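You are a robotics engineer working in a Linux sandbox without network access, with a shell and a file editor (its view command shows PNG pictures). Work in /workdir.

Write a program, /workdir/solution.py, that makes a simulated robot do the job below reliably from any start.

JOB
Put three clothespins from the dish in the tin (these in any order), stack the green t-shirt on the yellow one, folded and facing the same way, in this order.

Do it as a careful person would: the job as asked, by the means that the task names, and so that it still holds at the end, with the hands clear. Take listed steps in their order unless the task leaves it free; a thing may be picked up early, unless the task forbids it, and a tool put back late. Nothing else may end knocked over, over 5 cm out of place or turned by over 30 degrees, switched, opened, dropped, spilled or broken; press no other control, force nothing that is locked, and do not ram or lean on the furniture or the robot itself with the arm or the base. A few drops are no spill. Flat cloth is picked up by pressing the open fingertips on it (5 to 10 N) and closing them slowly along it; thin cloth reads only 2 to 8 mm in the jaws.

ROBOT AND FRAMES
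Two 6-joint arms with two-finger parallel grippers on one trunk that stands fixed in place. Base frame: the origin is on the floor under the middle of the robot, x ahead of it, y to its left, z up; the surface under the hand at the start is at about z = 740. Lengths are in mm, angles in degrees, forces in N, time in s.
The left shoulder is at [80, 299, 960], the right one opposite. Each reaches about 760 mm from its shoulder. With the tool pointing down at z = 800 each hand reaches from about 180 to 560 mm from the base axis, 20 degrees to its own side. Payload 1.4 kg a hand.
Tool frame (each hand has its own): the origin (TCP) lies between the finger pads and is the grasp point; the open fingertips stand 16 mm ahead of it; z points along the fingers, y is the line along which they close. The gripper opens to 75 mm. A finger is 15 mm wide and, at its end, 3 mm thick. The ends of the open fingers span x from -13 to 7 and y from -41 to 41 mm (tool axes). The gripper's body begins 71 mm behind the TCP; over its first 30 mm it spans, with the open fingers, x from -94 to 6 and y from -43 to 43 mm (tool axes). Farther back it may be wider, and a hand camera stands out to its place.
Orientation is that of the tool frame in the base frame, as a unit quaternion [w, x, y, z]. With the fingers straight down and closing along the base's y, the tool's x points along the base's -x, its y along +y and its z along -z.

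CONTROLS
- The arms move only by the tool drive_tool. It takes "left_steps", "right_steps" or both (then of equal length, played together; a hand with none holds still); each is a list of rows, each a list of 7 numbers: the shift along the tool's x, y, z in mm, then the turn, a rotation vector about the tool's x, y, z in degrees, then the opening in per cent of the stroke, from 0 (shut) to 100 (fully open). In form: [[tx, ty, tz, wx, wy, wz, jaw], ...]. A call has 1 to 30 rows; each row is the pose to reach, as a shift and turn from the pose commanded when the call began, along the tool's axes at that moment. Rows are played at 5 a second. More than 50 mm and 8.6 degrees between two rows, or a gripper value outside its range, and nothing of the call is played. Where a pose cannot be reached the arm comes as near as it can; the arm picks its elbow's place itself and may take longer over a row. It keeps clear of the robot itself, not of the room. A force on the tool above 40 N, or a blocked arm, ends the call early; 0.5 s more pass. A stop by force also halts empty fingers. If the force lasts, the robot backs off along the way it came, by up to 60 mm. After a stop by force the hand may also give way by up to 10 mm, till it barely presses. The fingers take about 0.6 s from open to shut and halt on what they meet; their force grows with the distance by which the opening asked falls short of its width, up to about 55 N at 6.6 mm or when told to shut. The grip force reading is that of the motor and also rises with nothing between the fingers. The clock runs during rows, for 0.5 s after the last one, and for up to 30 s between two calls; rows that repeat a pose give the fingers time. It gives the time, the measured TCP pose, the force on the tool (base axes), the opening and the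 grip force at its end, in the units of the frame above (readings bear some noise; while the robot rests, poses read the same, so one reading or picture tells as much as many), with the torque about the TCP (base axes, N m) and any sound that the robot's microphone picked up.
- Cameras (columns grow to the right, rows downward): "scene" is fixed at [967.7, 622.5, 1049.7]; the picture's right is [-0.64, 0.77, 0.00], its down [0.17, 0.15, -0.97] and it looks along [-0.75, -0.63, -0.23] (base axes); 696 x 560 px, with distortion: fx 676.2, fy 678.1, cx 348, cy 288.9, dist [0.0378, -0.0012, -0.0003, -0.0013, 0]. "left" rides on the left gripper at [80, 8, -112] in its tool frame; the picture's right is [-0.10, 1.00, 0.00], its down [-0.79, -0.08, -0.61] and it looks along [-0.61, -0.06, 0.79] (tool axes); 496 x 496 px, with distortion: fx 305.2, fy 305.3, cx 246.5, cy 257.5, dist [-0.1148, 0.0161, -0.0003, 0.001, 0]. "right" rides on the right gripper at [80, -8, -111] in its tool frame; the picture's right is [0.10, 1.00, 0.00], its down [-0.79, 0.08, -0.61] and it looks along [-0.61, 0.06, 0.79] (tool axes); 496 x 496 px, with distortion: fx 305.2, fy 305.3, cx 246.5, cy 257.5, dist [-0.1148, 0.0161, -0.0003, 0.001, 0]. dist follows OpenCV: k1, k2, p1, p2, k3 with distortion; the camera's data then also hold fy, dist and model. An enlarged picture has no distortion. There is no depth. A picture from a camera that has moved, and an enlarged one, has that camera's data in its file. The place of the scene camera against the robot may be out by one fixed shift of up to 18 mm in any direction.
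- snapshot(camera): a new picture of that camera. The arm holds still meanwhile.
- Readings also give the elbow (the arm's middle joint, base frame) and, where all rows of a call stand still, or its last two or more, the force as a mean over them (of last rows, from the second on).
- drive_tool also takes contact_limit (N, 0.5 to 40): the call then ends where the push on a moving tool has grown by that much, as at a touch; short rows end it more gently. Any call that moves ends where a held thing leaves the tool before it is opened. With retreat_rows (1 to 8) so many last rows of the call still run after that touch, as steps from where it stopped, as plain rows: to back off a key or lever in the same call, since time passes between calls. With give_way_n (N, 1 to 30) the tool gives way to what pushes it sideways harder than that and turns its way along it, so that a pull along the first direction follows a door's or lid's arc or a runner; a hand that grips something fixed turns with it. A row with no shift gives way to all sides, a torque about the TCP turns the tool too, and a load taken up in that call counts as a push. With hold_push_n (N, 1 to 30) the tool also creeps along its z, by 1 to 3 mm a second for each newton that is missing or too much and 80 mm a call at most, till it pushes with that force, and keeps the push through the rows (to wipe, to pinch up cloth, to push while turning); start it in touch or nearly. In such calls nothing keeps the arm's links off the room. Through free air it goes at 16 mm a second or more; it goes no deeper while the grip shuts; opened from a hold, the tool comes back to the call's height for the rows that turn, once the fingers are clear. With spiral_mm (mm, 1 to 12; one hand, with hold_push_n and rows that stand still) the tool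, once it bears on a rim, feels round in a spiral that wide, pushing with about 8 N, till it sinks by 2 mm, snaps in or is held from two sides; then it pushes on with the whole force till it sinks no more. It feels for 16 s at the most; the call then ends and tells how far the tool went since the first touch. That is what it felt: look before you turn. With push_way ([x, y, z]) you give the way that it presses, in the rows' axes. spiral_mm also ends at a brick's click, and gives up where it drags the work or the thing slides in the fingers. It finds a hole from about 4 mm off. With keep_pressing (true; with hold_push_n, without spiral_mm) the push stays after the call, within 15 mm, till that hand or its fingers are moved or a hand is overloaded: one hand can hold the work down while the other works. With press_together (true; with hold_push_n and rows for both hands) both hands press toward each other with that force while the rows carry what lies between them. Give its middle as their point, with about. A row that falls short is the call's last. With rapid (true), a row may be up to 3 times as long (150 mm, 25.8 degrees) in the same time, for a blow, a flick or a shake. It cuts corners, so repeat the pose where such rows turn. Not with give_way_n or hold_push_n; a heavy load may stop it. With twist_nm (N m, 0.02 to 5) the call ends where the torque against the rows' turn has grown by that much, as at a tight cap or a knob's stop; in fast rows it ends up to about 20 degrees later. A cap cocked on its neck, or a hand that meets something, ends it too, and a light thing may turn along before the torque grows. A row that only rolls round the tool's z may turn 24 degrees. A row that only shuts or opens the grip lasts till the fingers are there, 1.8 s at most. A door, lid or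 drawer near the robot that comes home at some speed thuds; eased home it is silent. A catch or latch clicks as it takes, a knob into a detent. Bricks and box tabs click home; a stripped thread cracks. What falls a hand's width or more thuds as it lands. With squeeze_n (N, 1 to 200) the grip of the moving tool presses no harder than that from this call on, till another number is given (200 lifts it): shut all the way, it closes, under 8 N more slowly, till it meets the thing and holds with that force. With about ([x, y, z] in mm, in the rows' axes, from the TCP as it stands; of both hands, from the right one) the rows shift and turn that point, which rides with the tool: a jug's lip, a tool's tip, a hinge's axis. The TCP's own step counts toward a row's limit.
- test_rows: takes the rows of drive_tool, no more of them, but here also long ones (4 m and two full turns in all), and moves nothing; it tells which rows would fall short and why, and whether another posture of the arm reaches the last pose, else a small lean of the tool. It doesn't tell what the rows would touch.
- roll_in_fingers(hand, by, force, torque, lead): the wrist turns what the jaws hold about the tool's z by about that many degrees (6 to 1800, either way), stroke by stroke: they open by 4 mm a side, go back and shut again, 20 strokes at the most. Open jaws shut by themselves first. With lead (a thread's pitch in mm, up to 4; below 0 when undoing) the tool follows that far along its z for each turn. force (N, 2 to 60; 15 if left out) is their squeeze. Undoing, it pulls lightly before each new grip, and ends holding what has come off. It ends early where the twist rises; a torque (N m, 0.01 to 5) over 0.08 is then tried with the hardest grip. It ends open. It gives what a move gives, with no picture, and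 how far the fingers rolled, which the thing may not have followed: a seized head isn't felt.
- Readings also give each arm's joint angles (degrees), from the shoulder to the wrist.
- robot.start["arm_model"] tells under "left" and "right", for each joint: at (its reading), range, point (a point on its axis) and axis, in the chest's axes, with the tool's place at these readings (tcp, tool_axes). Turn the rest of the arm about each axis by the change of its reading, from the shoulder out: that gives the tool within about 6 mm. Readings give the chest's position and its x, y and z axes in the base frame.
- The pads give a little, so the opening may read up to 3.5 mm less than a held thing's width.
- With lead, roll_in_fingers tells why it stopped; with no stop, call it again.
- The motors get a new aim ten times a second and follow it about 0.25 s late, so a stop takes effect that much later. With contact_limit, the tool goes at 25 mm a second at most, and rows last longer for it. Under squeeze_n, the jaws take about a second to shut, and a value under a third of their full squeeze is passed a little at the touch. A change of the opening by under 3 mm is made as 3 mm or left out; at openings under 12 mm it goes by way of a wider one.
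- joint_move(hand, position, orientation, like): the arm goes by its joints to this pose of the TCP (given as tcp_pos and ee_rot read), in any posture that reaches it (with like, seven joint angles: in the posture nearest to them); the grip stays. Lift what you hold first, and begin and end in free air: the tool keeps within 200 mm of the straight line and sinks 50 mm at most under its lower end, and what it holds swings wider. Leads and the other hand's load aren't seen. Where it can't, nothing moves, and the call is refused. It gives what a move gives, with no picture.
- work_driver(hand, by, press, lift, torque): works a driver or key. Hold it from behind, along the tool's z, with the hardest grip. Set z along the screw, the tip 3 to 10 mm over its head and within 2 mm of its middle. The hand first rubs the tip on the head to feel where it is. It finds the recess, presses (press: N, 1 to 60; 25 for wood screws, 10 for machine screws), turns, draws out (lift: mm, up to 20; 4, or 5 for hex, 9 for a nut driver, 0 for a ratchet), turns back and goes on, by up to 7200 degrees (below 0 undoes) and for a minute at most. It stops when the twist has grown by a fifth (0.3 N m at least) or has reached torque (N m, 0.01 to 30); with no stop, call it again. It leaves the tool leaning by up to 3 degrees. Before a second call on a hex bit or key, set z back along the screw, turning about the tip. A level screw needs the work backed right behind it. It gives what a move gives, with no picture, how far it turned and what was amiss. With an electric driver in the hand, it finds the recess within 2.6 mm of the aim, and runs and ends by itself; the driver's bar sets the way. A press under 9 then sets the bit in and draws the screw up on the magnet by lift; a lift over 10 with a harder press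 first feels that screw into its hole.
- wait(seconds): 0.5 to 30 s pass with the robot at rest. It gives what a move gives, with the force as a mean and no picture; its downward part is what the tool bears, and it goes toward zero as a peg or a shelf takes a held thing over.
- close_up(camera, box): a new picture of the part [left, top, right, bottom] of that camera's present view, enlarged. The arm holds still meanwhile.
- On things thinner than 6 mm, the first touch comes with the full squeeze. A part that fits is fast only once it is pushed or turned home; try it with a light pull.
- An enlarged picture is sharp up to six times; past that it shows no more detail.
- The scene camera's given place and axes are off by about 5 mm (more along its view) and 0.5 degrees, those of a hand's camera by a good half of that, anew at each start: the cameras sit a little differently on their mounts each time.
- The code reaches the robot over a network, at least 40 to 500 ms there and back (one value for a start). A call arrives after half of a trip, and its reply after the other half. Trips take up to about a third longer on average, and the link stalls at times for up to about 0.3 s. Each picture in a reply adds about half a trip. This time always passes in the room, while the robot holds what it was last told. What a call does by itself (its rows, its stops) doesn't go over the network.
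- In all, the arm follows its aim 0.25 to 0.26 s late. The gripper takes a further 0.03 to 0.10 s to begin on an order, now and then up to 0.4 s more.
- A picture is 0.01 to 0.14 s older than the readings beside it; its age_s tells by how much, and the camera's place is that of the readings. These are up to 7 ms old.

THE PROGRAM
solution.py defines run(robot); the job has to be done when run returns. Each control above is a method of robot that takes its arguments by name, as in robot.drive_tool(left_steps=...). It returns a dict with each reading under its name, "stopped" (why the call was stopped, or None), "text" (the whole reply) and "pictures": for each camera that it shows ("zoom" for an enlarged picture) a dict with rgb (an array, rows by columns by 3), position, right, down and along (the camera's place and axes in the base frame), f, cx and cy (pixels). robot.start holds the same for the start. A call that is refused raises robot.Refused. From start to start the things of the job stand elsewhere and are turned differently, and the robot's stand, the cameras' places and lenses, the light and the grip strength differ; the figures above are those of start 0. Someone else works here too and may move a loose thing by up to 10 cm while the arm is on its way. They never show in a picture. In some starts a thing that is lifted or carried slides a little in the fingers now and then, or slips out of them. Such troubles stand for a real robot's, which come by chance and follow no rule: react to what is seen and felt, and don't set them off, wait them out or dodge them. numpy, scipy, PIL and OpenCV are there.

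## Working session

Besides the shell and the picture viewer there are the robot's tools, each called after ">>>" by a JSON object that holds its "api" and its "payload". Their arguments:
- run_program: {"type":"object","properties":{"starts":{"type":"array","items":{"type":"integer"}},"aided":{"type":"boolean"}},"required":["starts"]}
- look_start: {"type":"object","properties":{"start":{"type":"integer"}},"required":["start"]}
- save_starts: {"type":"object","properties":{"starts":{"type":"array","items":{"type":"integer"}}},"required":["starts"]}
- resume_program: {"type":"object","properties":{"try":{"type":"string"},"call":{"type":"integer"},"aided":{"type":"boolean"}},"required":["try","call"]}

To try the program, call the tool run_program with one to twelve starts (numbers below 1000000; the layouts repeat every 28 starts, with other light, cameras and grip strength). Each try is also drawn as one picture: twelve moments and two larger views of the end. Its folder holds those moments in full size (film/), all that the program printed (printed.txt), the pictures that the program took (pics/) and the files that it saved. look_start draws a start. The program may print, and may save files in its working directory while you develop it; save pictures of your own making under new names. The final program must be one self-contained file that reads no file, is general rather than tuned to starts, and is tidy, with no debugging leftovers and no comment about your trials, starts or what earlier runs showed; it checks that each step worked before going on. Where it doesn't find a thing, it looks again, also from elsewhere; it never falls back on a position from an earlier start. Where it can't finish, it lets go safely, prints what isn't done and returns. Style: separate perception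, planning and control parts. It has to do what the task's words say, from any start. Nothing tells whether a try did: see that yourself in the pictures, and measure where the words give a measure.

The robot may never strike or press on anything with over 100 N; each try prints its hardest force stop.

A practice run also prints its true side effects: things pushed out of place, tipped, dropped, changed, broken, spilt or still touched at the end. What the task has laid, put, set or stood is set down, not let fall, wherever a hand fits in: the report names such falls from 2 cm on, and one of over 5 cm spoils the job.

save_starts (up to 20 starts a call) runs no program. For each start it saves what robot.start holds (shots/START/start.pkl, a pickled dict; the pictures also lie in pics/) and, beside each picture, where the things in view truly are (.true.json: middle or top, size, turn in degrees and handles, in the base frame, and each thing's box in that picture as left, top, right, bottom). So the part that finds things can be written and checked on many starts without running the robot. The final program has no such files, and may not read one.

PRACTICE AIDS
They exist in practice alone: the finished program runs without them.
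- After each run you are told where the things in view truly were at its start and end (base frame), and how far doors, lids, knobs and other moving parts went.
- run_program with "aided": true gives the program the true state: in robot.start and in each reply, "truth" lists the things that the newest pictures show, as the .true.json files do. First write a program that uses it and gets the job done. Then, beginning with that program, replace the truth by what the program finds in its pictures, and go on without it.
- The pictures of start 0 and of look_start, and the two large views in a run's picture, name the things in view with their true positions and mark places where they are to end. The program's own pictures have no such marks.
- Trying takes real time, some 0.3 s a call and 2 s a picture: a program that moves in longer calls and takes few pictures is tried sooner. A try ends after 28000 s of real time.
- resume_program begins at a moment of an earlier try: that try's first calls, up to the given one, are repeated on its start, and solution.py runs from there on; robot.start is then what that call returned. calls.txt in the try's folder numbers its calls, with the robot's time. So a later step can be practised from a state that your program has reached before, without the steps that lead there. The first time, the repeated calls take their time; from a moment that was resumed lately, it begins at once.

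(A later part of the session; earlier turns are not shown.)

```bash
cd /workdir; ls; wc -l src/*; cat src/00_head.py; cat tools/mk.sh
```

```text
exp
pics
runs
shots
solution.py
src
start0
tools
v
   29 src/00_head.py
  145 src/10_geom.py
  339 src/20_view.py
  223 src/30_ground.py
  157 src/35_things.py
  264 src/40_plan.py
   95 src/50_control.py
  304 src/55_skills.py
  349 src/60_job.py
  107 src/lib0.py
 2012 total
"""Puts three clothespins in the tin, then spreads, folds and stacks the green t-shirt.

Parts: geometry, perception, planning, control, and the job's steps.
Lengths are in mm and angles in degrees, in the robot's base frame.
"""
from collections import namedtuple
from itertools import permutations, product

import cv2
import numpy as np
from scipy.ndimage import map_coordinates
from scipy.optimize import least_squares
from scipy.spatial.transform import Rotation

HANDS = ("left", "right")
OTHER = {"left": "right", "right": "left"}
SIDE = {"left": 1.0, "right": -1.0}
TABLE_Z = 740.0
TIP_AHEAD = 16.0        # fingertips ahead of the TCP
STROKE = 75.0           # widest opening of a gripper
UP = np.array([0.0, 0.0, 1.0])

Step = namedtuple("Step", "point axes opening")


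class Failure(Exception):
    """A step that could not be done."""


#!/bin/bash
cd /workdir; cat src/[0-9]*.py "$@" > solution.py; python3 -c "import ast;ast.parse(open('solution.py').read())"
```

```bash
cd /workdir; cat src/60_job.py
```

```text
# ----------------------------------------------------------------------------
# The job's steps
# ----------------------------------------------------------------------------

class PinJob:
    """Moves three pins into the tin."""

    COUNT = 3

    def __init__(self, worker):
        self.worker, self.arms, self.scene = worker, worker.arms, worker.scene

    def do(self):
        placed = 0
        for attempt in range(5 * self.COUNT):
            try:
                if placed >= self.COUNT and self.count() >= self.COUNT:
                    return self.find_dish()
                pins = self.find_loose_pins()
                if not pins:
                    break
                self.move(pins[(attempt - placed) // 2 % len(pins)], placed)
                placed += 1
            except self.worker.troubles as trouble:
                print(f"Trying again: {trouble}.")
                self.back_off()
        if self.count() < self.COUNT - (placed >= self.COUNT):
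            raise Failure("not all three clothespins are seen in the tin")

    def view_over(self, spot):
        self.worker.make_room(["left"])
        return self.worker.view_from("left", at_height(spot - [42, 0], 965), 0, 0)

    def count(self):
        """How many pins are seen in the tin."""
        view = self.view_over(self.scene.tin.middle)
        self.find_tin(view)
        return round(pins_inside(view, self.scene.tin))

    def loose_pins(self, view):
        return [pin for pin in find_pins(view) if self.scene.tin.distance(pin.middle) > 0]

    def find_loose_pins(self):
        """Pins outside of the tin, nearest first; looks at the dish, and then all round it."""
        tin, dish = self.scene.tin.middle, self.scene.dish.middle
        for spot in (dish, tin, (tin + dish) / 2 - [0, 170], (tin + dish) / 2 + [0, 150]):
            loose = self.loose_pins(self.view_over(spot))
            if loose:
                break
        return sorted(loose, key=lambda pin: pin.middle[0])

    def find_dish(self):
        """Brings the dish's place up to date; gripping pins may have dragged it."""
        known = self.scene.dish
        self.scene.dish = find_slab([self.view_over(known.middle)], "blue", DISH, around(known.middle, 140), 0.2) or known

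    def find_tin(self, view):
        """Brings the tin's place up to date, with new views if it does not seem to be where it was."""
        known, hand = self.scene.tin, view.hand
        tin = find_container([view], TIN, around(known.middle, 130), 0.3)
        if tin is None or np.linalg.norm(tin.middle - known.middle) > 12 or abs(wrap(tin.yaw - known.yaw, 180)) > 10:
            views = []
            for offset, yaw in (((10, 70), -30), ((-40, 0), 0), ((10, -70), 30)):
                pose = looking(hand, at_height(known.middle + offset, 950), 0, yaw)
                self.arms.move({hand: [pose._replace(opening=self.arms.aim[hand].opening)]}, rest=STILL)
                views.append(self.worker.view(hand))
            tin = find_container(views, TIN, around(known.middle, 160), 0.55)
        if tin is None:
            raise Failure("the tin is not to be seen")
        self.scene.tin = tin._replace(yaw=known.yaw + wrap(tin.yaw - known.yaw, 180))

    def move(self, pin, number):
        hand, grip = self.aim_at(pin)
        arms = self.arms
        arms.move({hand: [shifted(grip, UP * 30)]})
        arms.move({hand: [shifted(grip, UP * -3)]}, speed=70, rest=1)
        rise = arms.point(hand)[2] - grip.point[2]
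        if rise > 13:
            raise Failure("a finger came down on a clothespin")
        grip = shifted(grip, UP * max(rise - 0.5, -2), 0.0)
        arms.move({hand: [shifted(grip, grip.axes[:, 0] * (k % 2) * 1.5) for k in range(1, 9)]}, squeeze_n=30)
        over = shifted(self.worker.level(hand, plan_pin_place(hand, self.scene.tin, number)), UP * 58)
        lifted = shifted(grip, UP * (36 if self.scene.tin.distance(pin.middle) > 70 else 60))
        arms.move({hand: [lifted, lifted._replace(axes=over.axes)]}, speed=150)
        self.check_grip(hand)
        arms.move({hand: [over._replace(point=at_height(lifted.point, over.point[2])), over]}, speed=180, rest=STILL)
        self.find_tin(self.worker.view(hand))
        place = self.worker.level(hand, plan_pin_place(hand, self.scene.tin, number))
        arms.move({hand: [shifted(place, UP * 58), shifted(place, UP * 20)]}, speed=110, rest=1)
        self.check_grip(hand)
        if arms.point(hand)[2] > place.point[2] + 26:
            raise Failure("the clothespin did not go into the tin")
        arms.move({hand: [place]}, speed=50, rest=1)
        opening = arms.opening(hand) + 11
        arms.move({hand: [shifted(place, UP * dz, opening) for dz in (1.5, 0, 1.5, 25, 100)]}, squeeze_n=200)

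    def aim_at(self, pin):
        """Hovers over a pin till a look from there finds it under the fingers."""
        hand, grip = plan_pin_grip(pin, self.scene.tin, [])
        for _ in range(4):
            self.worker.make_room([hand])
            self.arms.move({hand: [shifted(self.worker.level(hand, grip), UP * 95, STROKE)]}, rest=STILL)
            seen = sorted(self.loose_pins(self.worker.view(hand)), key=lambda other: np.linalg.norm(other.middle - pin.middle))
            if not seen:
                break
            hovering, expected, pin = hand, pin, seen[0]
            hand, grip = plan_pin_grip(pin, self.scene.tin, seen[1:])
            if hand == hovering and np.linalg.norm(pin.middle - expected.middle) < 25:
                return hand, self.worker.level(hand, grip)
        raise Failure("a clothespin is not where it was")

    def check_grip(self, hand):
        if not 6 < self.arms.opening(hand) < 27:
            raise Failure("the hand holds no clothespin")

    def back_off(self):
        """Sets down a pin that is still held, on the free table, and lifts the hands."""
        arms = self.arms
        for hand in self.worker.holders():
            spot = np.array([self.scene.tin.middle[0] + 60, self.scene.lane()[1] - 60])
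            down = self.worker.level(hand, tips_at(spot, TABLE_Z + 4, tool_axes(bearing(hand, spot))))
            arms.move({hand: [arms.step(hand, UP * 70), shifted(down, UP * 90), down]}, speed=100)
        arms.move({hand: [arms.step(hand, UP * dz, max(arms.opening(hand), 30)) for dz in (2, 0, max(900 - arms.aim[hand].point[2], 2))]
                   for hand in HANDS}, squeeze_n=200)


class ShirtJob:
    """Spreads the green shirt face down, folds it and lays it on the pile."""

    SIDE_FOLD, HEM_FOLD = 86.0, 66.0    # half widths at the chest and at the hem
    HEM_SHORT = 96.0                    # the strip's length less the way of the hands that fold it
    MOST_STEPS, MOST_FOLDS = 45, 5

    def __init__(self, worker):
        self.worker, self.arms, self.scene = worker, worker.arms, worker.scene
        self.bed, self.hem_spot, self.home = plan_bed(self.scene), plan_hem_spot(self.scene), None
        self.holds, self.pick_ups, self.folds = [], 0, 0

    def do(self):
        for _ in range(self.MOST_STEPS):
            try:
                self.return_pile()
                shirt = self.worker.look_at_shirt()
                flat = self.ready_to_fold(shirt)
                if flat is None:
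                    self.spread(shirt)
                    continue
                self.holds, self.folds = [], self.folds + 1
                self.fold_sides(shirt, flat)
                self.fold_hem(flat.yaw)
                fault = self.stack(flat.yaw)
                if fault is None or self.folds >= self.MOST_FOLDS:
                    break
                print(f"Folding again: {fault}.")
            except self.worker.troubles as trouble:
                print(f"Trying again: {trouble}.")
                self.worker.recover()
        else:
            fault = "the green t-shirt is not folded and stacked"
        self.return_pile()
        if fault is not None:
            raise Failure(fault)

    # Spreading

    def ready_to_fold(self, shirt):
        """The shirt's place if it lies flat and face down on its bed, else None."""
        flat, misfit = fit_flat(shirt, 0, (self.bed.yaw,))
        body_misfit = fit_flat(shirt, 270, (flat.yaw,))[1]
        patience = 1 + 0.15 * max(self.holds.count("hem") - 1, 0)
        on_bed = abs(flat.yaw - self.bed.yaw) < 12 and np.linalg.norm(flat.collar - self.bed.collar) < 50
        if on_bed and misfit < 10 * patience and body_misfit < 7 * patience and shirt.print_area() < 500:
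            return flat
        return None

    def spread(self, shirt):
        """Lifts the shirt by the best hold that it offers and lays it out; starts afresh where that leads nowhere."""
        worker, bed = self.worker, self.bed
        name, wishes = plan_hold(shirt, self.scene, self.holds[-1] if self.holds else None) or (None, None)
        if name is None or len(self.holds) >= 10 or self.holds[-3:] == [name] * 3:
            name, wishes = None, plan_pick_up(shirt, self.scene, self.pick_ups % 3)
            self.holds, self.pick_ups = [], self.pick_ups + 1
        self.holds.append(name)
        middle = np.array([470.0, np.clip(self.scene.lane_middle(), -70, 70)])
        if len(wishes) == 1:
            (holder, wish), = wishes.items()
            worker.hang_up(holder, wish, shirt)
            length = worker.take_lowest(holder)
            gap = np.clip(0.75 * length, 200, 330)
            worker.carry_abreast([(middle, 1270, gap, 80, 80)])
            worker.lay_toward(worker.stretch(middle, 1270, max(gap, length - 20), 80, 80), 310, 320, roll=80)
        elif name == "hem":
            worker.pinch(wishes, shirt)
            worker.lift(bed.place(260, 0), 220)
            worker.carry_abreast([(bed.place(110, 0), 1190, 220, 45)])
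            gap = worker.stretch(bed.place(110, 0), 1190, 235, 45)
            if gap < 318:
                worker.lay_away(gap, bed)
            else:
                self.holds[-1] = "side"
                worker.lay_toward(gap, 310, 320)
        else:
            worker.pinch(wishes, shirt)
            worker.lift(middle, 260)
            worker.carry_abreast([(middle, 1250, 280, 75)])
            gap = worker.stretch(middle, 1250, 300, 75)
            worker.lay_toward(gap, *((300, 305, self.hem_spot) if name == "sleeves" else (310, 320)))

    # Folding

    def fold_sides(self, shirt, flat):
        """Folds in the corners of the hem, and then the sleeves, which those folds have moved."""
        along, across = flat.axes()
        hem = shirt.edge(shirt.section(flat.place(370, 0), across)[0], along)
        for hand in HANDS:
            self.fold_in(hand, shirt, flat, hem - along * 22, self.HEM_FOLD, opening=28.0, inset=6, rise=0.9, sweep=22)
        shirt = self.worker.look_at_shirt()
        neck = flat.place(0, find_neck(shirt, flat))
        chest = hem + unit(neck - hem) * 305
        chest += across * ((neck - chest) @ across) / 2
        for hand in HANDS:
            self.fold_in(hand, shirt, flat, chest, self.SIDE_FOLD, opening=36.0, inset=12, rise=0.65, sweep=45)

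    def fold_in(self, hand, shirt, flat, middle, half_width, opening, inset, rise, sweep):
        """Folds the edge that lies abreast of a place on the shirt's middle line in, along a line at half_width."""
        outward = flat.axes()[1] * SIDE[hand]
        wish = Wish(shirt.edge(middle, outward) - outward * inset, -outward, 60, opening, flat.yaw, 25)
        travel = 2 * ((self.worker.pinch({hand: wish}, shirt)[hand] - middle) @ outward - half_width) - 16
        self.worker.fold_over({hand: -outward * max(travel, 30)}, rise, 6, sweep, opening * 2 / 3)

    def fold_hem(self, yaw):
        """Folds the strip's hem up to the middle of its shoulders."""
        worker, along, across = self.worker, heading(yaw), heading(yaw + 90)
        strip = worker.look_at_shirt(TABLE_Z + 10)
        box = strip.box(yaw)
        (chest, width), (hem, _) = (strip.section(box.place(share * box.size[0], 0), across) for share in (-0.3, 0.42))
        if not (150 < width < 215 and box.size[1] < 235 and box.size[0] > 380):
            raise Failure("the t-shirt's sides are not folded in")
        outward = {hand: unit(along + across * SIDE[hand]) for hand in HANDS}
        spots = worker.pinch({hand: Wish(strip.tip(way) - way * 20, -way, 48, 46.0, yaw - SIDE[hand] * 55, 10, (45, 48, 51))
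                              for hand, way in outward.items()}, strip, 10)
        deeper = {hand: np.clip(box.size[0] / 2 - 20 - box.local(spot)[0], 0, 20) for hand, spot in spots.items()}
        worker.fold_over({hand: unit(chest - hem) * (box.size[0] - self.HEM_SHORT - 2 * deeper[hand]) for hand in HANDS},
                         0.65, 14, 45, 24.0, {hand: tool_axes(yaw - SIDE[hand] * 80, 42) for hand in HANDS})

    # Stacking

    def stack(self, yaw):
        """Lays the packet on the pile; tells what is not neat about it there, or gives None."""
        packet = self.worker.look_at_shirt(TABLE_Z + 15)
        spots, length = self.find_fold(packet, yaw)
        if self.fetch_pile(np.linalg.norm(spots["left"] - spots["right"]), length):
            packet = self.worker.look_at_shirt(TABLE_Z + 15)
            spots, length = self.find_fold(packet, yaw)
        self.turn_onto_pile(packet, spots, yaw, length)
        return self.check_stack()

    def find_fold(self, packet, yaw):
        """The two places at which to take the packet's fold, and the packet's length."""
        along, across = heading(yaw), heading(yaw + 90)
        middle, width = packet.section(packet.edge(packet.middle, along) - along * 30, across)
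        length = packet.box(yaw).size[0]
        if not (135 < width < 220 and 195 < length < 262):
            raise Failure("the t-shirt is not folded to size")
        gap = max(width - 38, 118)
        return {hand: packet.edge(middle + across * SIDE[hand] * gap / 2, along) - along * 12 for hand in HANDS}, length

    def fetch_pile(self, gap, length):
        """Finds the pile and slides it within reach; tells whether it had to be slid."""
        for pushes in range(4):
            self.find_pile()
            shift = plan_pile_shift(self.scene.pile, gap - 10, length)
            if not shift.any():
                return pushes > 0
            self.worker.push_pile(shift + unit(shift) * 10)
        raise Failure("the pile does not come within reach")

    def return_pile(self):
        """Slides the pile back to where it stood; tells whether it had to be slid."""
        way_home = np.zeros(2) if self.home is None else self.home - self.scene.pile.middle
        if abs(way_home @ self.scene.pile.axes()[1]) < 20:
            return False
        self.worker.push_pile(way_home + unit(way_home) * 2)
        return True

    def views_of_pile(self):
        self.worker.make_room(["right"])
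        pile = self.scene.pile
        return [self.worker.view_from("right", at_height(pile.place(along, across), z), 0, pile.yaw + yaw)
                for along, across, z, yaw in ((-75, 0, 1000, 0), (40, 70, 970, -25), (110, 0, 930, 0), (40, -70, 970, 25))]

    def find_pile(self):
        pile = find_slab(self.views_of_pile(), "yellow", PILE, around(self.scene.pile.middle, 200), 0.3)
        if pile is None:
            raise Failure("the yellow t-shirt is not to be seen")
        self.scene.pile = pile
        if self.home is None:
            self.home = pile.middle

    def turn_onto_pile(self, packet, spots, yaw, length):
        """Lifts the packet by the corners of its fold, and lays it on the pile with its front up."""
        worker, pile = self.worker, self.scene.pile
        inward = {hand: heading(yaw - 90 * SIDE[hand]) for hand in HANDS}
        spots = worker.pinch({hand: Wish(spots[hand], way, 16, 50.0, angle_of(way), 0, FOLD_LEANS)
                              for hand, way in inward.items()}, packet, 15)
        middle, gap = (spots["left"] + spots["right"]) / 2, np.linalg.norm(spots["left"] - spots["right"])
        worker.carry_both([hold_fold(middle - heading(yaw) * back, TABLE_Z + height, yaw, gap)
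                           for back, height in ((35, 90), (100, 190), (135, 255), (115, 305))], speed=150)
        worker.set_down(plan_lay_on_pile(pile, gap, length), 120)
        worker.let_go({hand: -heading(pile.yaw) * 22 for hand in HANDS}, 30.0)

    def look_at_stack(self):
        views = self.views_of_pile()
        shirt = find_shirt(views, self.scene.pile.top + 12)
        if shirt is None or self.scene.pile.distance(shirt.middle) > 0:
            raise Failure("the green t-shirt is not on the pile")
        return shirt, views

    def check_stack(self):
        """Tells what is not neat about the stack, or gives None; a pile that was fetched is slid home and checked again."""
        shirt, views = self.look_at_stack()
        if edge_error(shirt, self.scene.pile, views) > 23:
            return "the green t-shirt's edges are not on the pile's"
        offset = self.scene.pile.middle - shirt.middle
        for _ in range(3):
            if shape_fault(shirt, self.scene.pile.yaw) or not self.return_pile():
                break
            shirt, _ = self.look_at_stack()
            self.scene.pile = self.scene.pile._replace(middle=shirt.middle + offset)
        return shape_fault(shirt, self.scene.pile.yaw)


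def run(robot):
    worker = Worker(robot)
    try:
        worker.survey()
    except worker.troubles as trouble:
        print(f"Nothing is done: {trouble}.")
        return
    for job in (PinJob, ShirtJob):
        try:
            job(worker).do()
        except worker.troubles as trouble:
            print(f"Not done: {trouble}.")
            worker.recover()
    try:
        worker.make_room([])
    except worker.troubles as trouble:
        print(f"The hands are not clear: {trouble}.")
```

```bash
cd /workdir; cat src/40_plan.py
```

```text
# ----------------------------------------------------------------------------
# Planning: poses of the hands, and the place to spread the shirt
# ----------------------------------------------------------------------------

# Place, lean and camera direction of the left and the right hand for surveying the table.
FIRST_VIEWPOINTS = ((((300, 170, 1060), 12, 0), ((300, -170, 1060), 12, 0)),
                    (((360, 330, 980), 0, -25), ((340, -330, 1000), 0, 0)),
                    (((400, 200, 930), 0, 35), ((380, -200, 950), 5, -45)),
                    (((380, 400, 1000), 10, -10), ((520, -330, 1070), 25, 0)),
                    (((300, 280, 1000), 20, 5), ((300, -60, 1040), 15, 30)))
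MORE_VIEWPOINTS = ((((330, 460, 1020), 10, 0), ((330, -460, 1020), 10, 0)),
                   (((430, 140, 1040), 25, 20), ((430, -140, 1040), 25, -20)))


def looking(hand, point, lean=0.0, yaw=None):
    return Step(np.array(point, float), tool_axes(bearing(hand, point), lean, yaw), STROKE)


def holding(hand, point, lean, roll=0.0):
    """A shut hand that leans away from its arm's base."""
    return Step(np.array(point, float), tool_axes(bearing(hand, point), lean) @ turn("z", roll), 0.0)


def facing(hand, spot, z, distance, lean, swing=0.0):
    """A hand whose camera looks from the side at what hangs over a spot."""
    toward = bearing(hand, spot) - SIDE[hand] * swing
    axes = tool_axes(toward, lean)
    return Step(at_height(spot - heading(toward) * distance, z) - axes @ CAMERA, axes, STROKE)


def tips_at(spot, z, axes, opening=0.0):
    return Step(at_height(spot, z) - TIP_AHEAD * axes[:, 2], axes, opening)


def resting_on(spot, z, axes, opening):
    """The fingertips over a spot, with their lowest corner at a height."""
    return tips_at(spot, z - 7 * min(axes[2, 0], 0) + abs(axes[2, 1]) * opening / 2, axes, opening)


def shifted(step, shift, opening=None):
    return Step(step.point + shift, step.axes, step.opening if opening is None else opening)


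def hand_points(step):
    """Points all over the outside of a gripper and its camera."""
    shares = np.linspace(0, 1, 9)[:, None, None]
    points = [(finger[:4] + shares * (finger[4:] - finger[:4])).reshape(-1, 3) for finger in gripper_parts(step.opening)[1:]]
    points.append([(x, y * half_width, z) for x in (-94, -44, 6) for y in (-1, 0, 1)
                   for z, half_width in ((-71, 43), (-101, 44), (-115, 54))])
    points.append(CAMERA + np.array([[x, y, z] for x in (-20, 20) for y in (-28, 28) for z in (-20, 20)]))
    return np.concatenate(points) @ step.axes.T + step.point


def is_free(hand, step, boxes, margin=8.0):
    """Whether the arm can go down to a step without touching any of the boxes."""
    if not all(reachable(hand, step.point + rise * UP, step.axes, 2) for rise in (0, 30)):
        return False
    points = hand_points(step)
    return not any(np.any((box.distance(points) < margin) & (points[:, 2] < box.top + margin)) for box in boxes)


# Where a pinch is wanted, and how far it may move inward, turn and lean; the first lean is the best.
Wish = namedtuple("Wish", "start inward deepest opening yaw play leans z",
                  defaults=(sorted(range(-12, 52, 3), key=abs), TABLE_Z))
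Pinch = namedtuple("Pinch", "step spot cost")


def plan_pinch(hand, wish, scene):
    """The pose with both fingertips level that comes nearest to a wish; None if there is none."""
    boxes = scene.obstacles(wish.z)
    choices = sorted((abs(off) + abs(lean - wish.leans[0]), wish.yaw + off, lean)
                     for off in range(-wish.play, wish.play + 1, 5) for lean in wish.leans)
    for depth in range(0, wish.deepest + 1, 4):
        spot = wish.start + wish.inward * depth
        for cost, toward, lean in choices:
            step = resting_on(spot, wish.z, tool_axes(toward, lean), wish.opening)
            if is_free(hand, step, boxes):
                return Pinch(step, spot, cost + 4 * depth)
    return None


def at_tip(hand, shirt, tip, deepest):
    spot = shirt.inside(tip, 16)
    return Wish(spot, unit(spot - tip), deepest, 40.0, bearing(hand, spot), 45)


def helpful_holds(shirt, last):
    """The holds that bring the shirt nearer to lying flat and face down, best first, as a name and a tip for each hand.

    A shirt that hangs from a diagonal is laid as a triangle whose far tip is a sleeve. It is then laid by its
    sleeves, which spreads the hem, and at last by the hem. It ends face down only if each hand holds the side
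    that is to lie on its side; else it is hung from a corner by the hand that should have that corner.
    """
    flat, misfit = fit_flat(shirt)
    body, body_misfit = fit_flat(shirt, 270, (-20, 0, 20))
    hem_is_spread = body_misfit < 8 and abs(body.yaw) < 35
    face = -1 if shirt.print_area() > (1500 if last == "sleeves" else 150) else 1
    if shirt.area > 110000 and misfit < 21 or shirt.area > 100000 and misfit < 30 and not hem_is_spread:
        hem, sleeve = ({hand: flat.corner(shirt, part, face * SIDE[hand]) for hand in HANDS} for part in ("hem", "sleeve"))
    elif hem_is_spread:
        hem = {hand: body.corner(shirt, "hem", face * SIDE[hand]) for hand in HANDS}
        sleeve = {hand: shirt.tip(heading(115 * face * SIDE[hand])) for hand in HANDS}
    else:
        return triangle_holds(shirt, last)
    return ([("hem", hem)] * (last != "hem") + [("sleeves", sleeve)] * bool(sleeve["left"][1] > sleeve["right"][1] + 200)
            + [("diagonal", {hand: sleeve[hand], OTHER[hand]: hem[OTHER[hand]]}) for hand in HANDS]
            + [("corner", {hand: part[hand]}) for part in (sleeve, hem) for hand in HANDS])


def triangle_holds(shirt, last):
    """The holds for a triangle. A shallow one ends in a corner of the hem, a deep one in a sleeve.

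    A deep one that shows the print has its sleeves on the right sides.
    """
    ends = {hand: shirt.tip(heading(115 * SIDE[hand])) for hand in HANDS}
    base = ends["left"] - ends["right"]
    away = -normal_of(unit(base))
    far = shirt.tip(away)
    depth = (far - ends["left"]) @ away
    if np.linalg.norm(base) < 350 or depth < 170:
        return []
    near, remote = sorted(HANDS, key=lambda hand: np.linalg.norm(ends[hand] - far))
    holds = [("hem", {near: ends[near], remote: far})] * bool(depth < 243)
    if shirt.print_area() > 500 or last in ("corner", "diagonal"):
        return holds + [("sleeves", {remote: ends[remote], near: far})]
    return holds + [("corner", {remote: far}), ("corner", {near: ends[remote]})]


def arms_cross(tips):
    """Whether one hand would come under or beyond the other arm."""
    return tips["left"][1] < tips["right"][1] + 70 or any(
        np.linalg.norm(np.linspace(arm_base(hand), tips[hand]) - tips[OTHER[hand]], axis=1).min() < 210 for hand in HANDS)


def plan_hold(shirt, scene, last):
    """The name and the wishes of the best hold that the hands reach without crossing, or None."""
    for name, tips in helpful_holds(shirt, last):
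        if len(tips) == 2 and arms_cross(tips):
            continue
        wishes = {hand: at_tip(hand, shirt, tip, {"hem": 20, "sleeves": 52}.get(name, 32)) for hand, tip in tips.items()}
        if all(plan_pinch(hand, wish, scene) for hand, wish in wishes.items()):
            return name, wishes
    return None


def plan_pick_up(shirt, scene, skip):
    """A hand's wish at one of the tips that stand out the most, or in the middle of a shirt that lies on the pile."""
    if scene.pile.distance(shirt.middle) == 0:
        spot = (shirt.middle + scene.pile.middle) / 2
        return {"right": Wish(spot, unit(scene.pile.middle - spot), 20, 40.0, bearing("right", spot), 45)._replace(z=scene.pile.top + 4)}
    tips = []
    for tip in sorted((shirt.tip(way) for way in COMPASS), key=lambda tip: -np.linalg.norm(tip - shirt.middle)):
        if all(np.linalg.norm(tip - other) > 40 for other in tips):
            tips.append(tip)
    for deepest in (8, 100):
        plans = []
        for tip, hand in product(tips, HANDS):
            wish = at_tip(hand, shirt, tip, deepest)
            pinch = plan_pinch(hand, wish, scene)
            if pinch is not None:
                askew = abs(wrap(angle_of(tip - shirt.middle) - bearing(hand, tip)))
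                plans.append((pinch.cost + max(askew - 90, 0) / 2 - np.linalg.norm(tip - shirt.middle), {hand: wish}))
        if plans:
            return sorted(plans, key=lambda plan: plan[0])[skip % len(plans)][1]
    raise Failure("no hand reaches the t-shirt")


def plan_pin_grip(pin, tin, others):
    """A hand and its plainest pose across a pin; close to other things it opens less, tilts, and grips off the middle."""
    choices = product(range(0, 40, 2), (0, -14, 14), (0, -12, 12, -24, 24), (40.0, 29.0))
    for lean, tilt, along, opening in sorted(choices, key=lambda c: c[0] + 3 * abs(c[1]) + 2 * abs(c[2]) - 2 * c[3]):
        for hand in HANDS:
            toward = bearing(hand, pin.middle)
            for yaw in sorted((pin.yaw, pin.yaw + 180), key=lambda yaw: abs(wrap(yaw - toward))):
                axes = tool_axes(toward, lean, yaw) @ twist([tilt, 0, 0])
                step = resting_on(pin.place(along, 0), TABLE_Z + (2.0 if tilt else 5.5), axes, opening)
                if is_free(hand, step, [tin, *others], 0.5 if tilt else 3.0):
                    return hand, step
    if others:
        return plan_pin_grip(pin, tin, [])
    raise Failure("no hand reaches a clothespin")


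def plan_pin_place(hand, tin, number):
    """The pose that sets a pin across the tin, beside the others."""
    spot = tin.place((-27, 27, 0)[number % 3], 0)
    toward = bearing(hand, spot)
    yaw = toward + wrap(tin.yaw + 90 - toward, 180)
    return tips_at(spot, TABLE_Z + 7 + 3 * (number >= 2), tool_axes(toward, 0, yaw))


def plan_bed(scene):
    """Where the spread shirt has the most room, with its collar at the table's near edge."""
    def cost(flat):
        outline = flat.outline()
        lacking = [3 * (16 - scene.tin.distance(outline).min()), (16 - scene.dish.distance(outline).min()) / 2,
                   0.3 * (scene.lane()[0] + 20 - outline[:, 1].min()), 0.4 * (235 - flat.collar[0])]
        lacking += [np.linalg.norm(flat.place(SHIRT_LENGTH, SIDE[hand] * 60) - arm_base(hand)) - 675 for hand in HANDS]
        if scene.basket is not None:
            lacking.append(0.8 * (80 - scene.basket.distance(outline).min()))
        return np.square(np.maximum(lacking, 0)).sum() + flat.yaw ** 2 / 2 + (flat.collar[1] - scene.lane_middle() / 2) ** 2 / 400

    right, left = scene.lane()
    return min((Flat(np.array([max(scene.calibration.near_edge(y) - 38, 195) + ahead, y]), yaw) for ahead in (0, 20, 40)
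                for y in np.arange(right + 130, left - 200, 4) for yaw in range(-8, 9, 2)), key=cost)


def plan_hem_spot(scene):
    """Where the middle of the hem is set down so that both hands reach its corners well."""
    def cost(spot):
        corners = {hand: spot + [0, SIDE[hand] * 150] for hand in HANDS}
        lacking = [1.5 * (60 - scene.dish.distance(corners["left"])), (scene.lane()[0] + 40 - corners["right"][1]) / 2,
                   corners["left"][1] - scene.lane()[1], (590 - spot[0]) / 2]
        lacking += [np.linalg.norm(corners[hand] - arm_base(hand)) - 600 for hand in HANDS]
        if scene.basket is not None:
            lacking.append(75 - scene.basket.distance(corners["right"]))
        return np.square(np.maximum(lacking, 0)).sum() + (spot[1] - scene.lane_middle()) ** 2 / 100

    return min((np.array(spot) for spot in product(range(520, 591, 10), np.arange(*scene.lane(), 10))), key=cost)


def plan_hem_down(scene, bed, gap):
    """The poses in which the hands let go of the hem's corners; a stretched arm droops, so they keep above the table."""
    ends = {}
    for hand in HANDS:
        spot = bed.place(410, SIDE[hand] * gap / 2)
        z = TABLE_Z + (20 if scene.dish.distance(spot) < 28 else 12)
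        pinch = plan_pinch(hand, Wish(spot, -bed.axes()[0], 80, 30.0, bearing(hand, spot), 60, (35, 40, 30, 45, 50, 25), z), scene)
        if pinch is None:
            raise Failure("there is no room to lay the t-shirt out")
        ends[hand] = pinch.step._replace(opening=0.0)
    return ends


FOLD_LEANS = (29, 26, 23, 20, 16, 12)


def hold_fold(middle, z, yaw, gap):
    """Both hands at the corners of a packet's fold, leaning toward each other."""
    return {hand: tips_at(middle + heading(yaw + 90) * SIDE[hand] * gap / 2, z, tool_axes(yaw - SIDE[hand] * 90, FOLD_LEANS[0]))
            for hand in HANDS}


def plan_lay_on_pile(pile, gap, length):
    """The way of the hands that sets a hanging packet's collar on the pile's far end and draws its fold to the near end."""
    hang, near_end = length - 14, PILE_MIDDLE - length / 2 + 22
    return [hold_fold(pile.place(near_end + ahead, 0), pile.top + height, pile.yaw, gap) for ahead, height in (
        (hang, hang + 55), (hang, hang + 14), (hang - 24, hang - 22), (hang * 0.45, hang * 0.53), (25, 42), (0, 14))]


def plan_pile_shift(pile, gap, length):
    """The shift toward the lane that brings the pile within the reach of both hands."""
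    for distance in range(0, 260, 5):
        shift = heading(93) * distance
        try:
            for steps in plan_lay_on_pile(pile._replace(middle=pile.middle + shift), gap, length):
                for hand, step in steps.items():
                    within_reach(hand, step.point, step.axes)
        except Failure:
            continue
        return shift
    raise Failure("the pile is out of reach")
```

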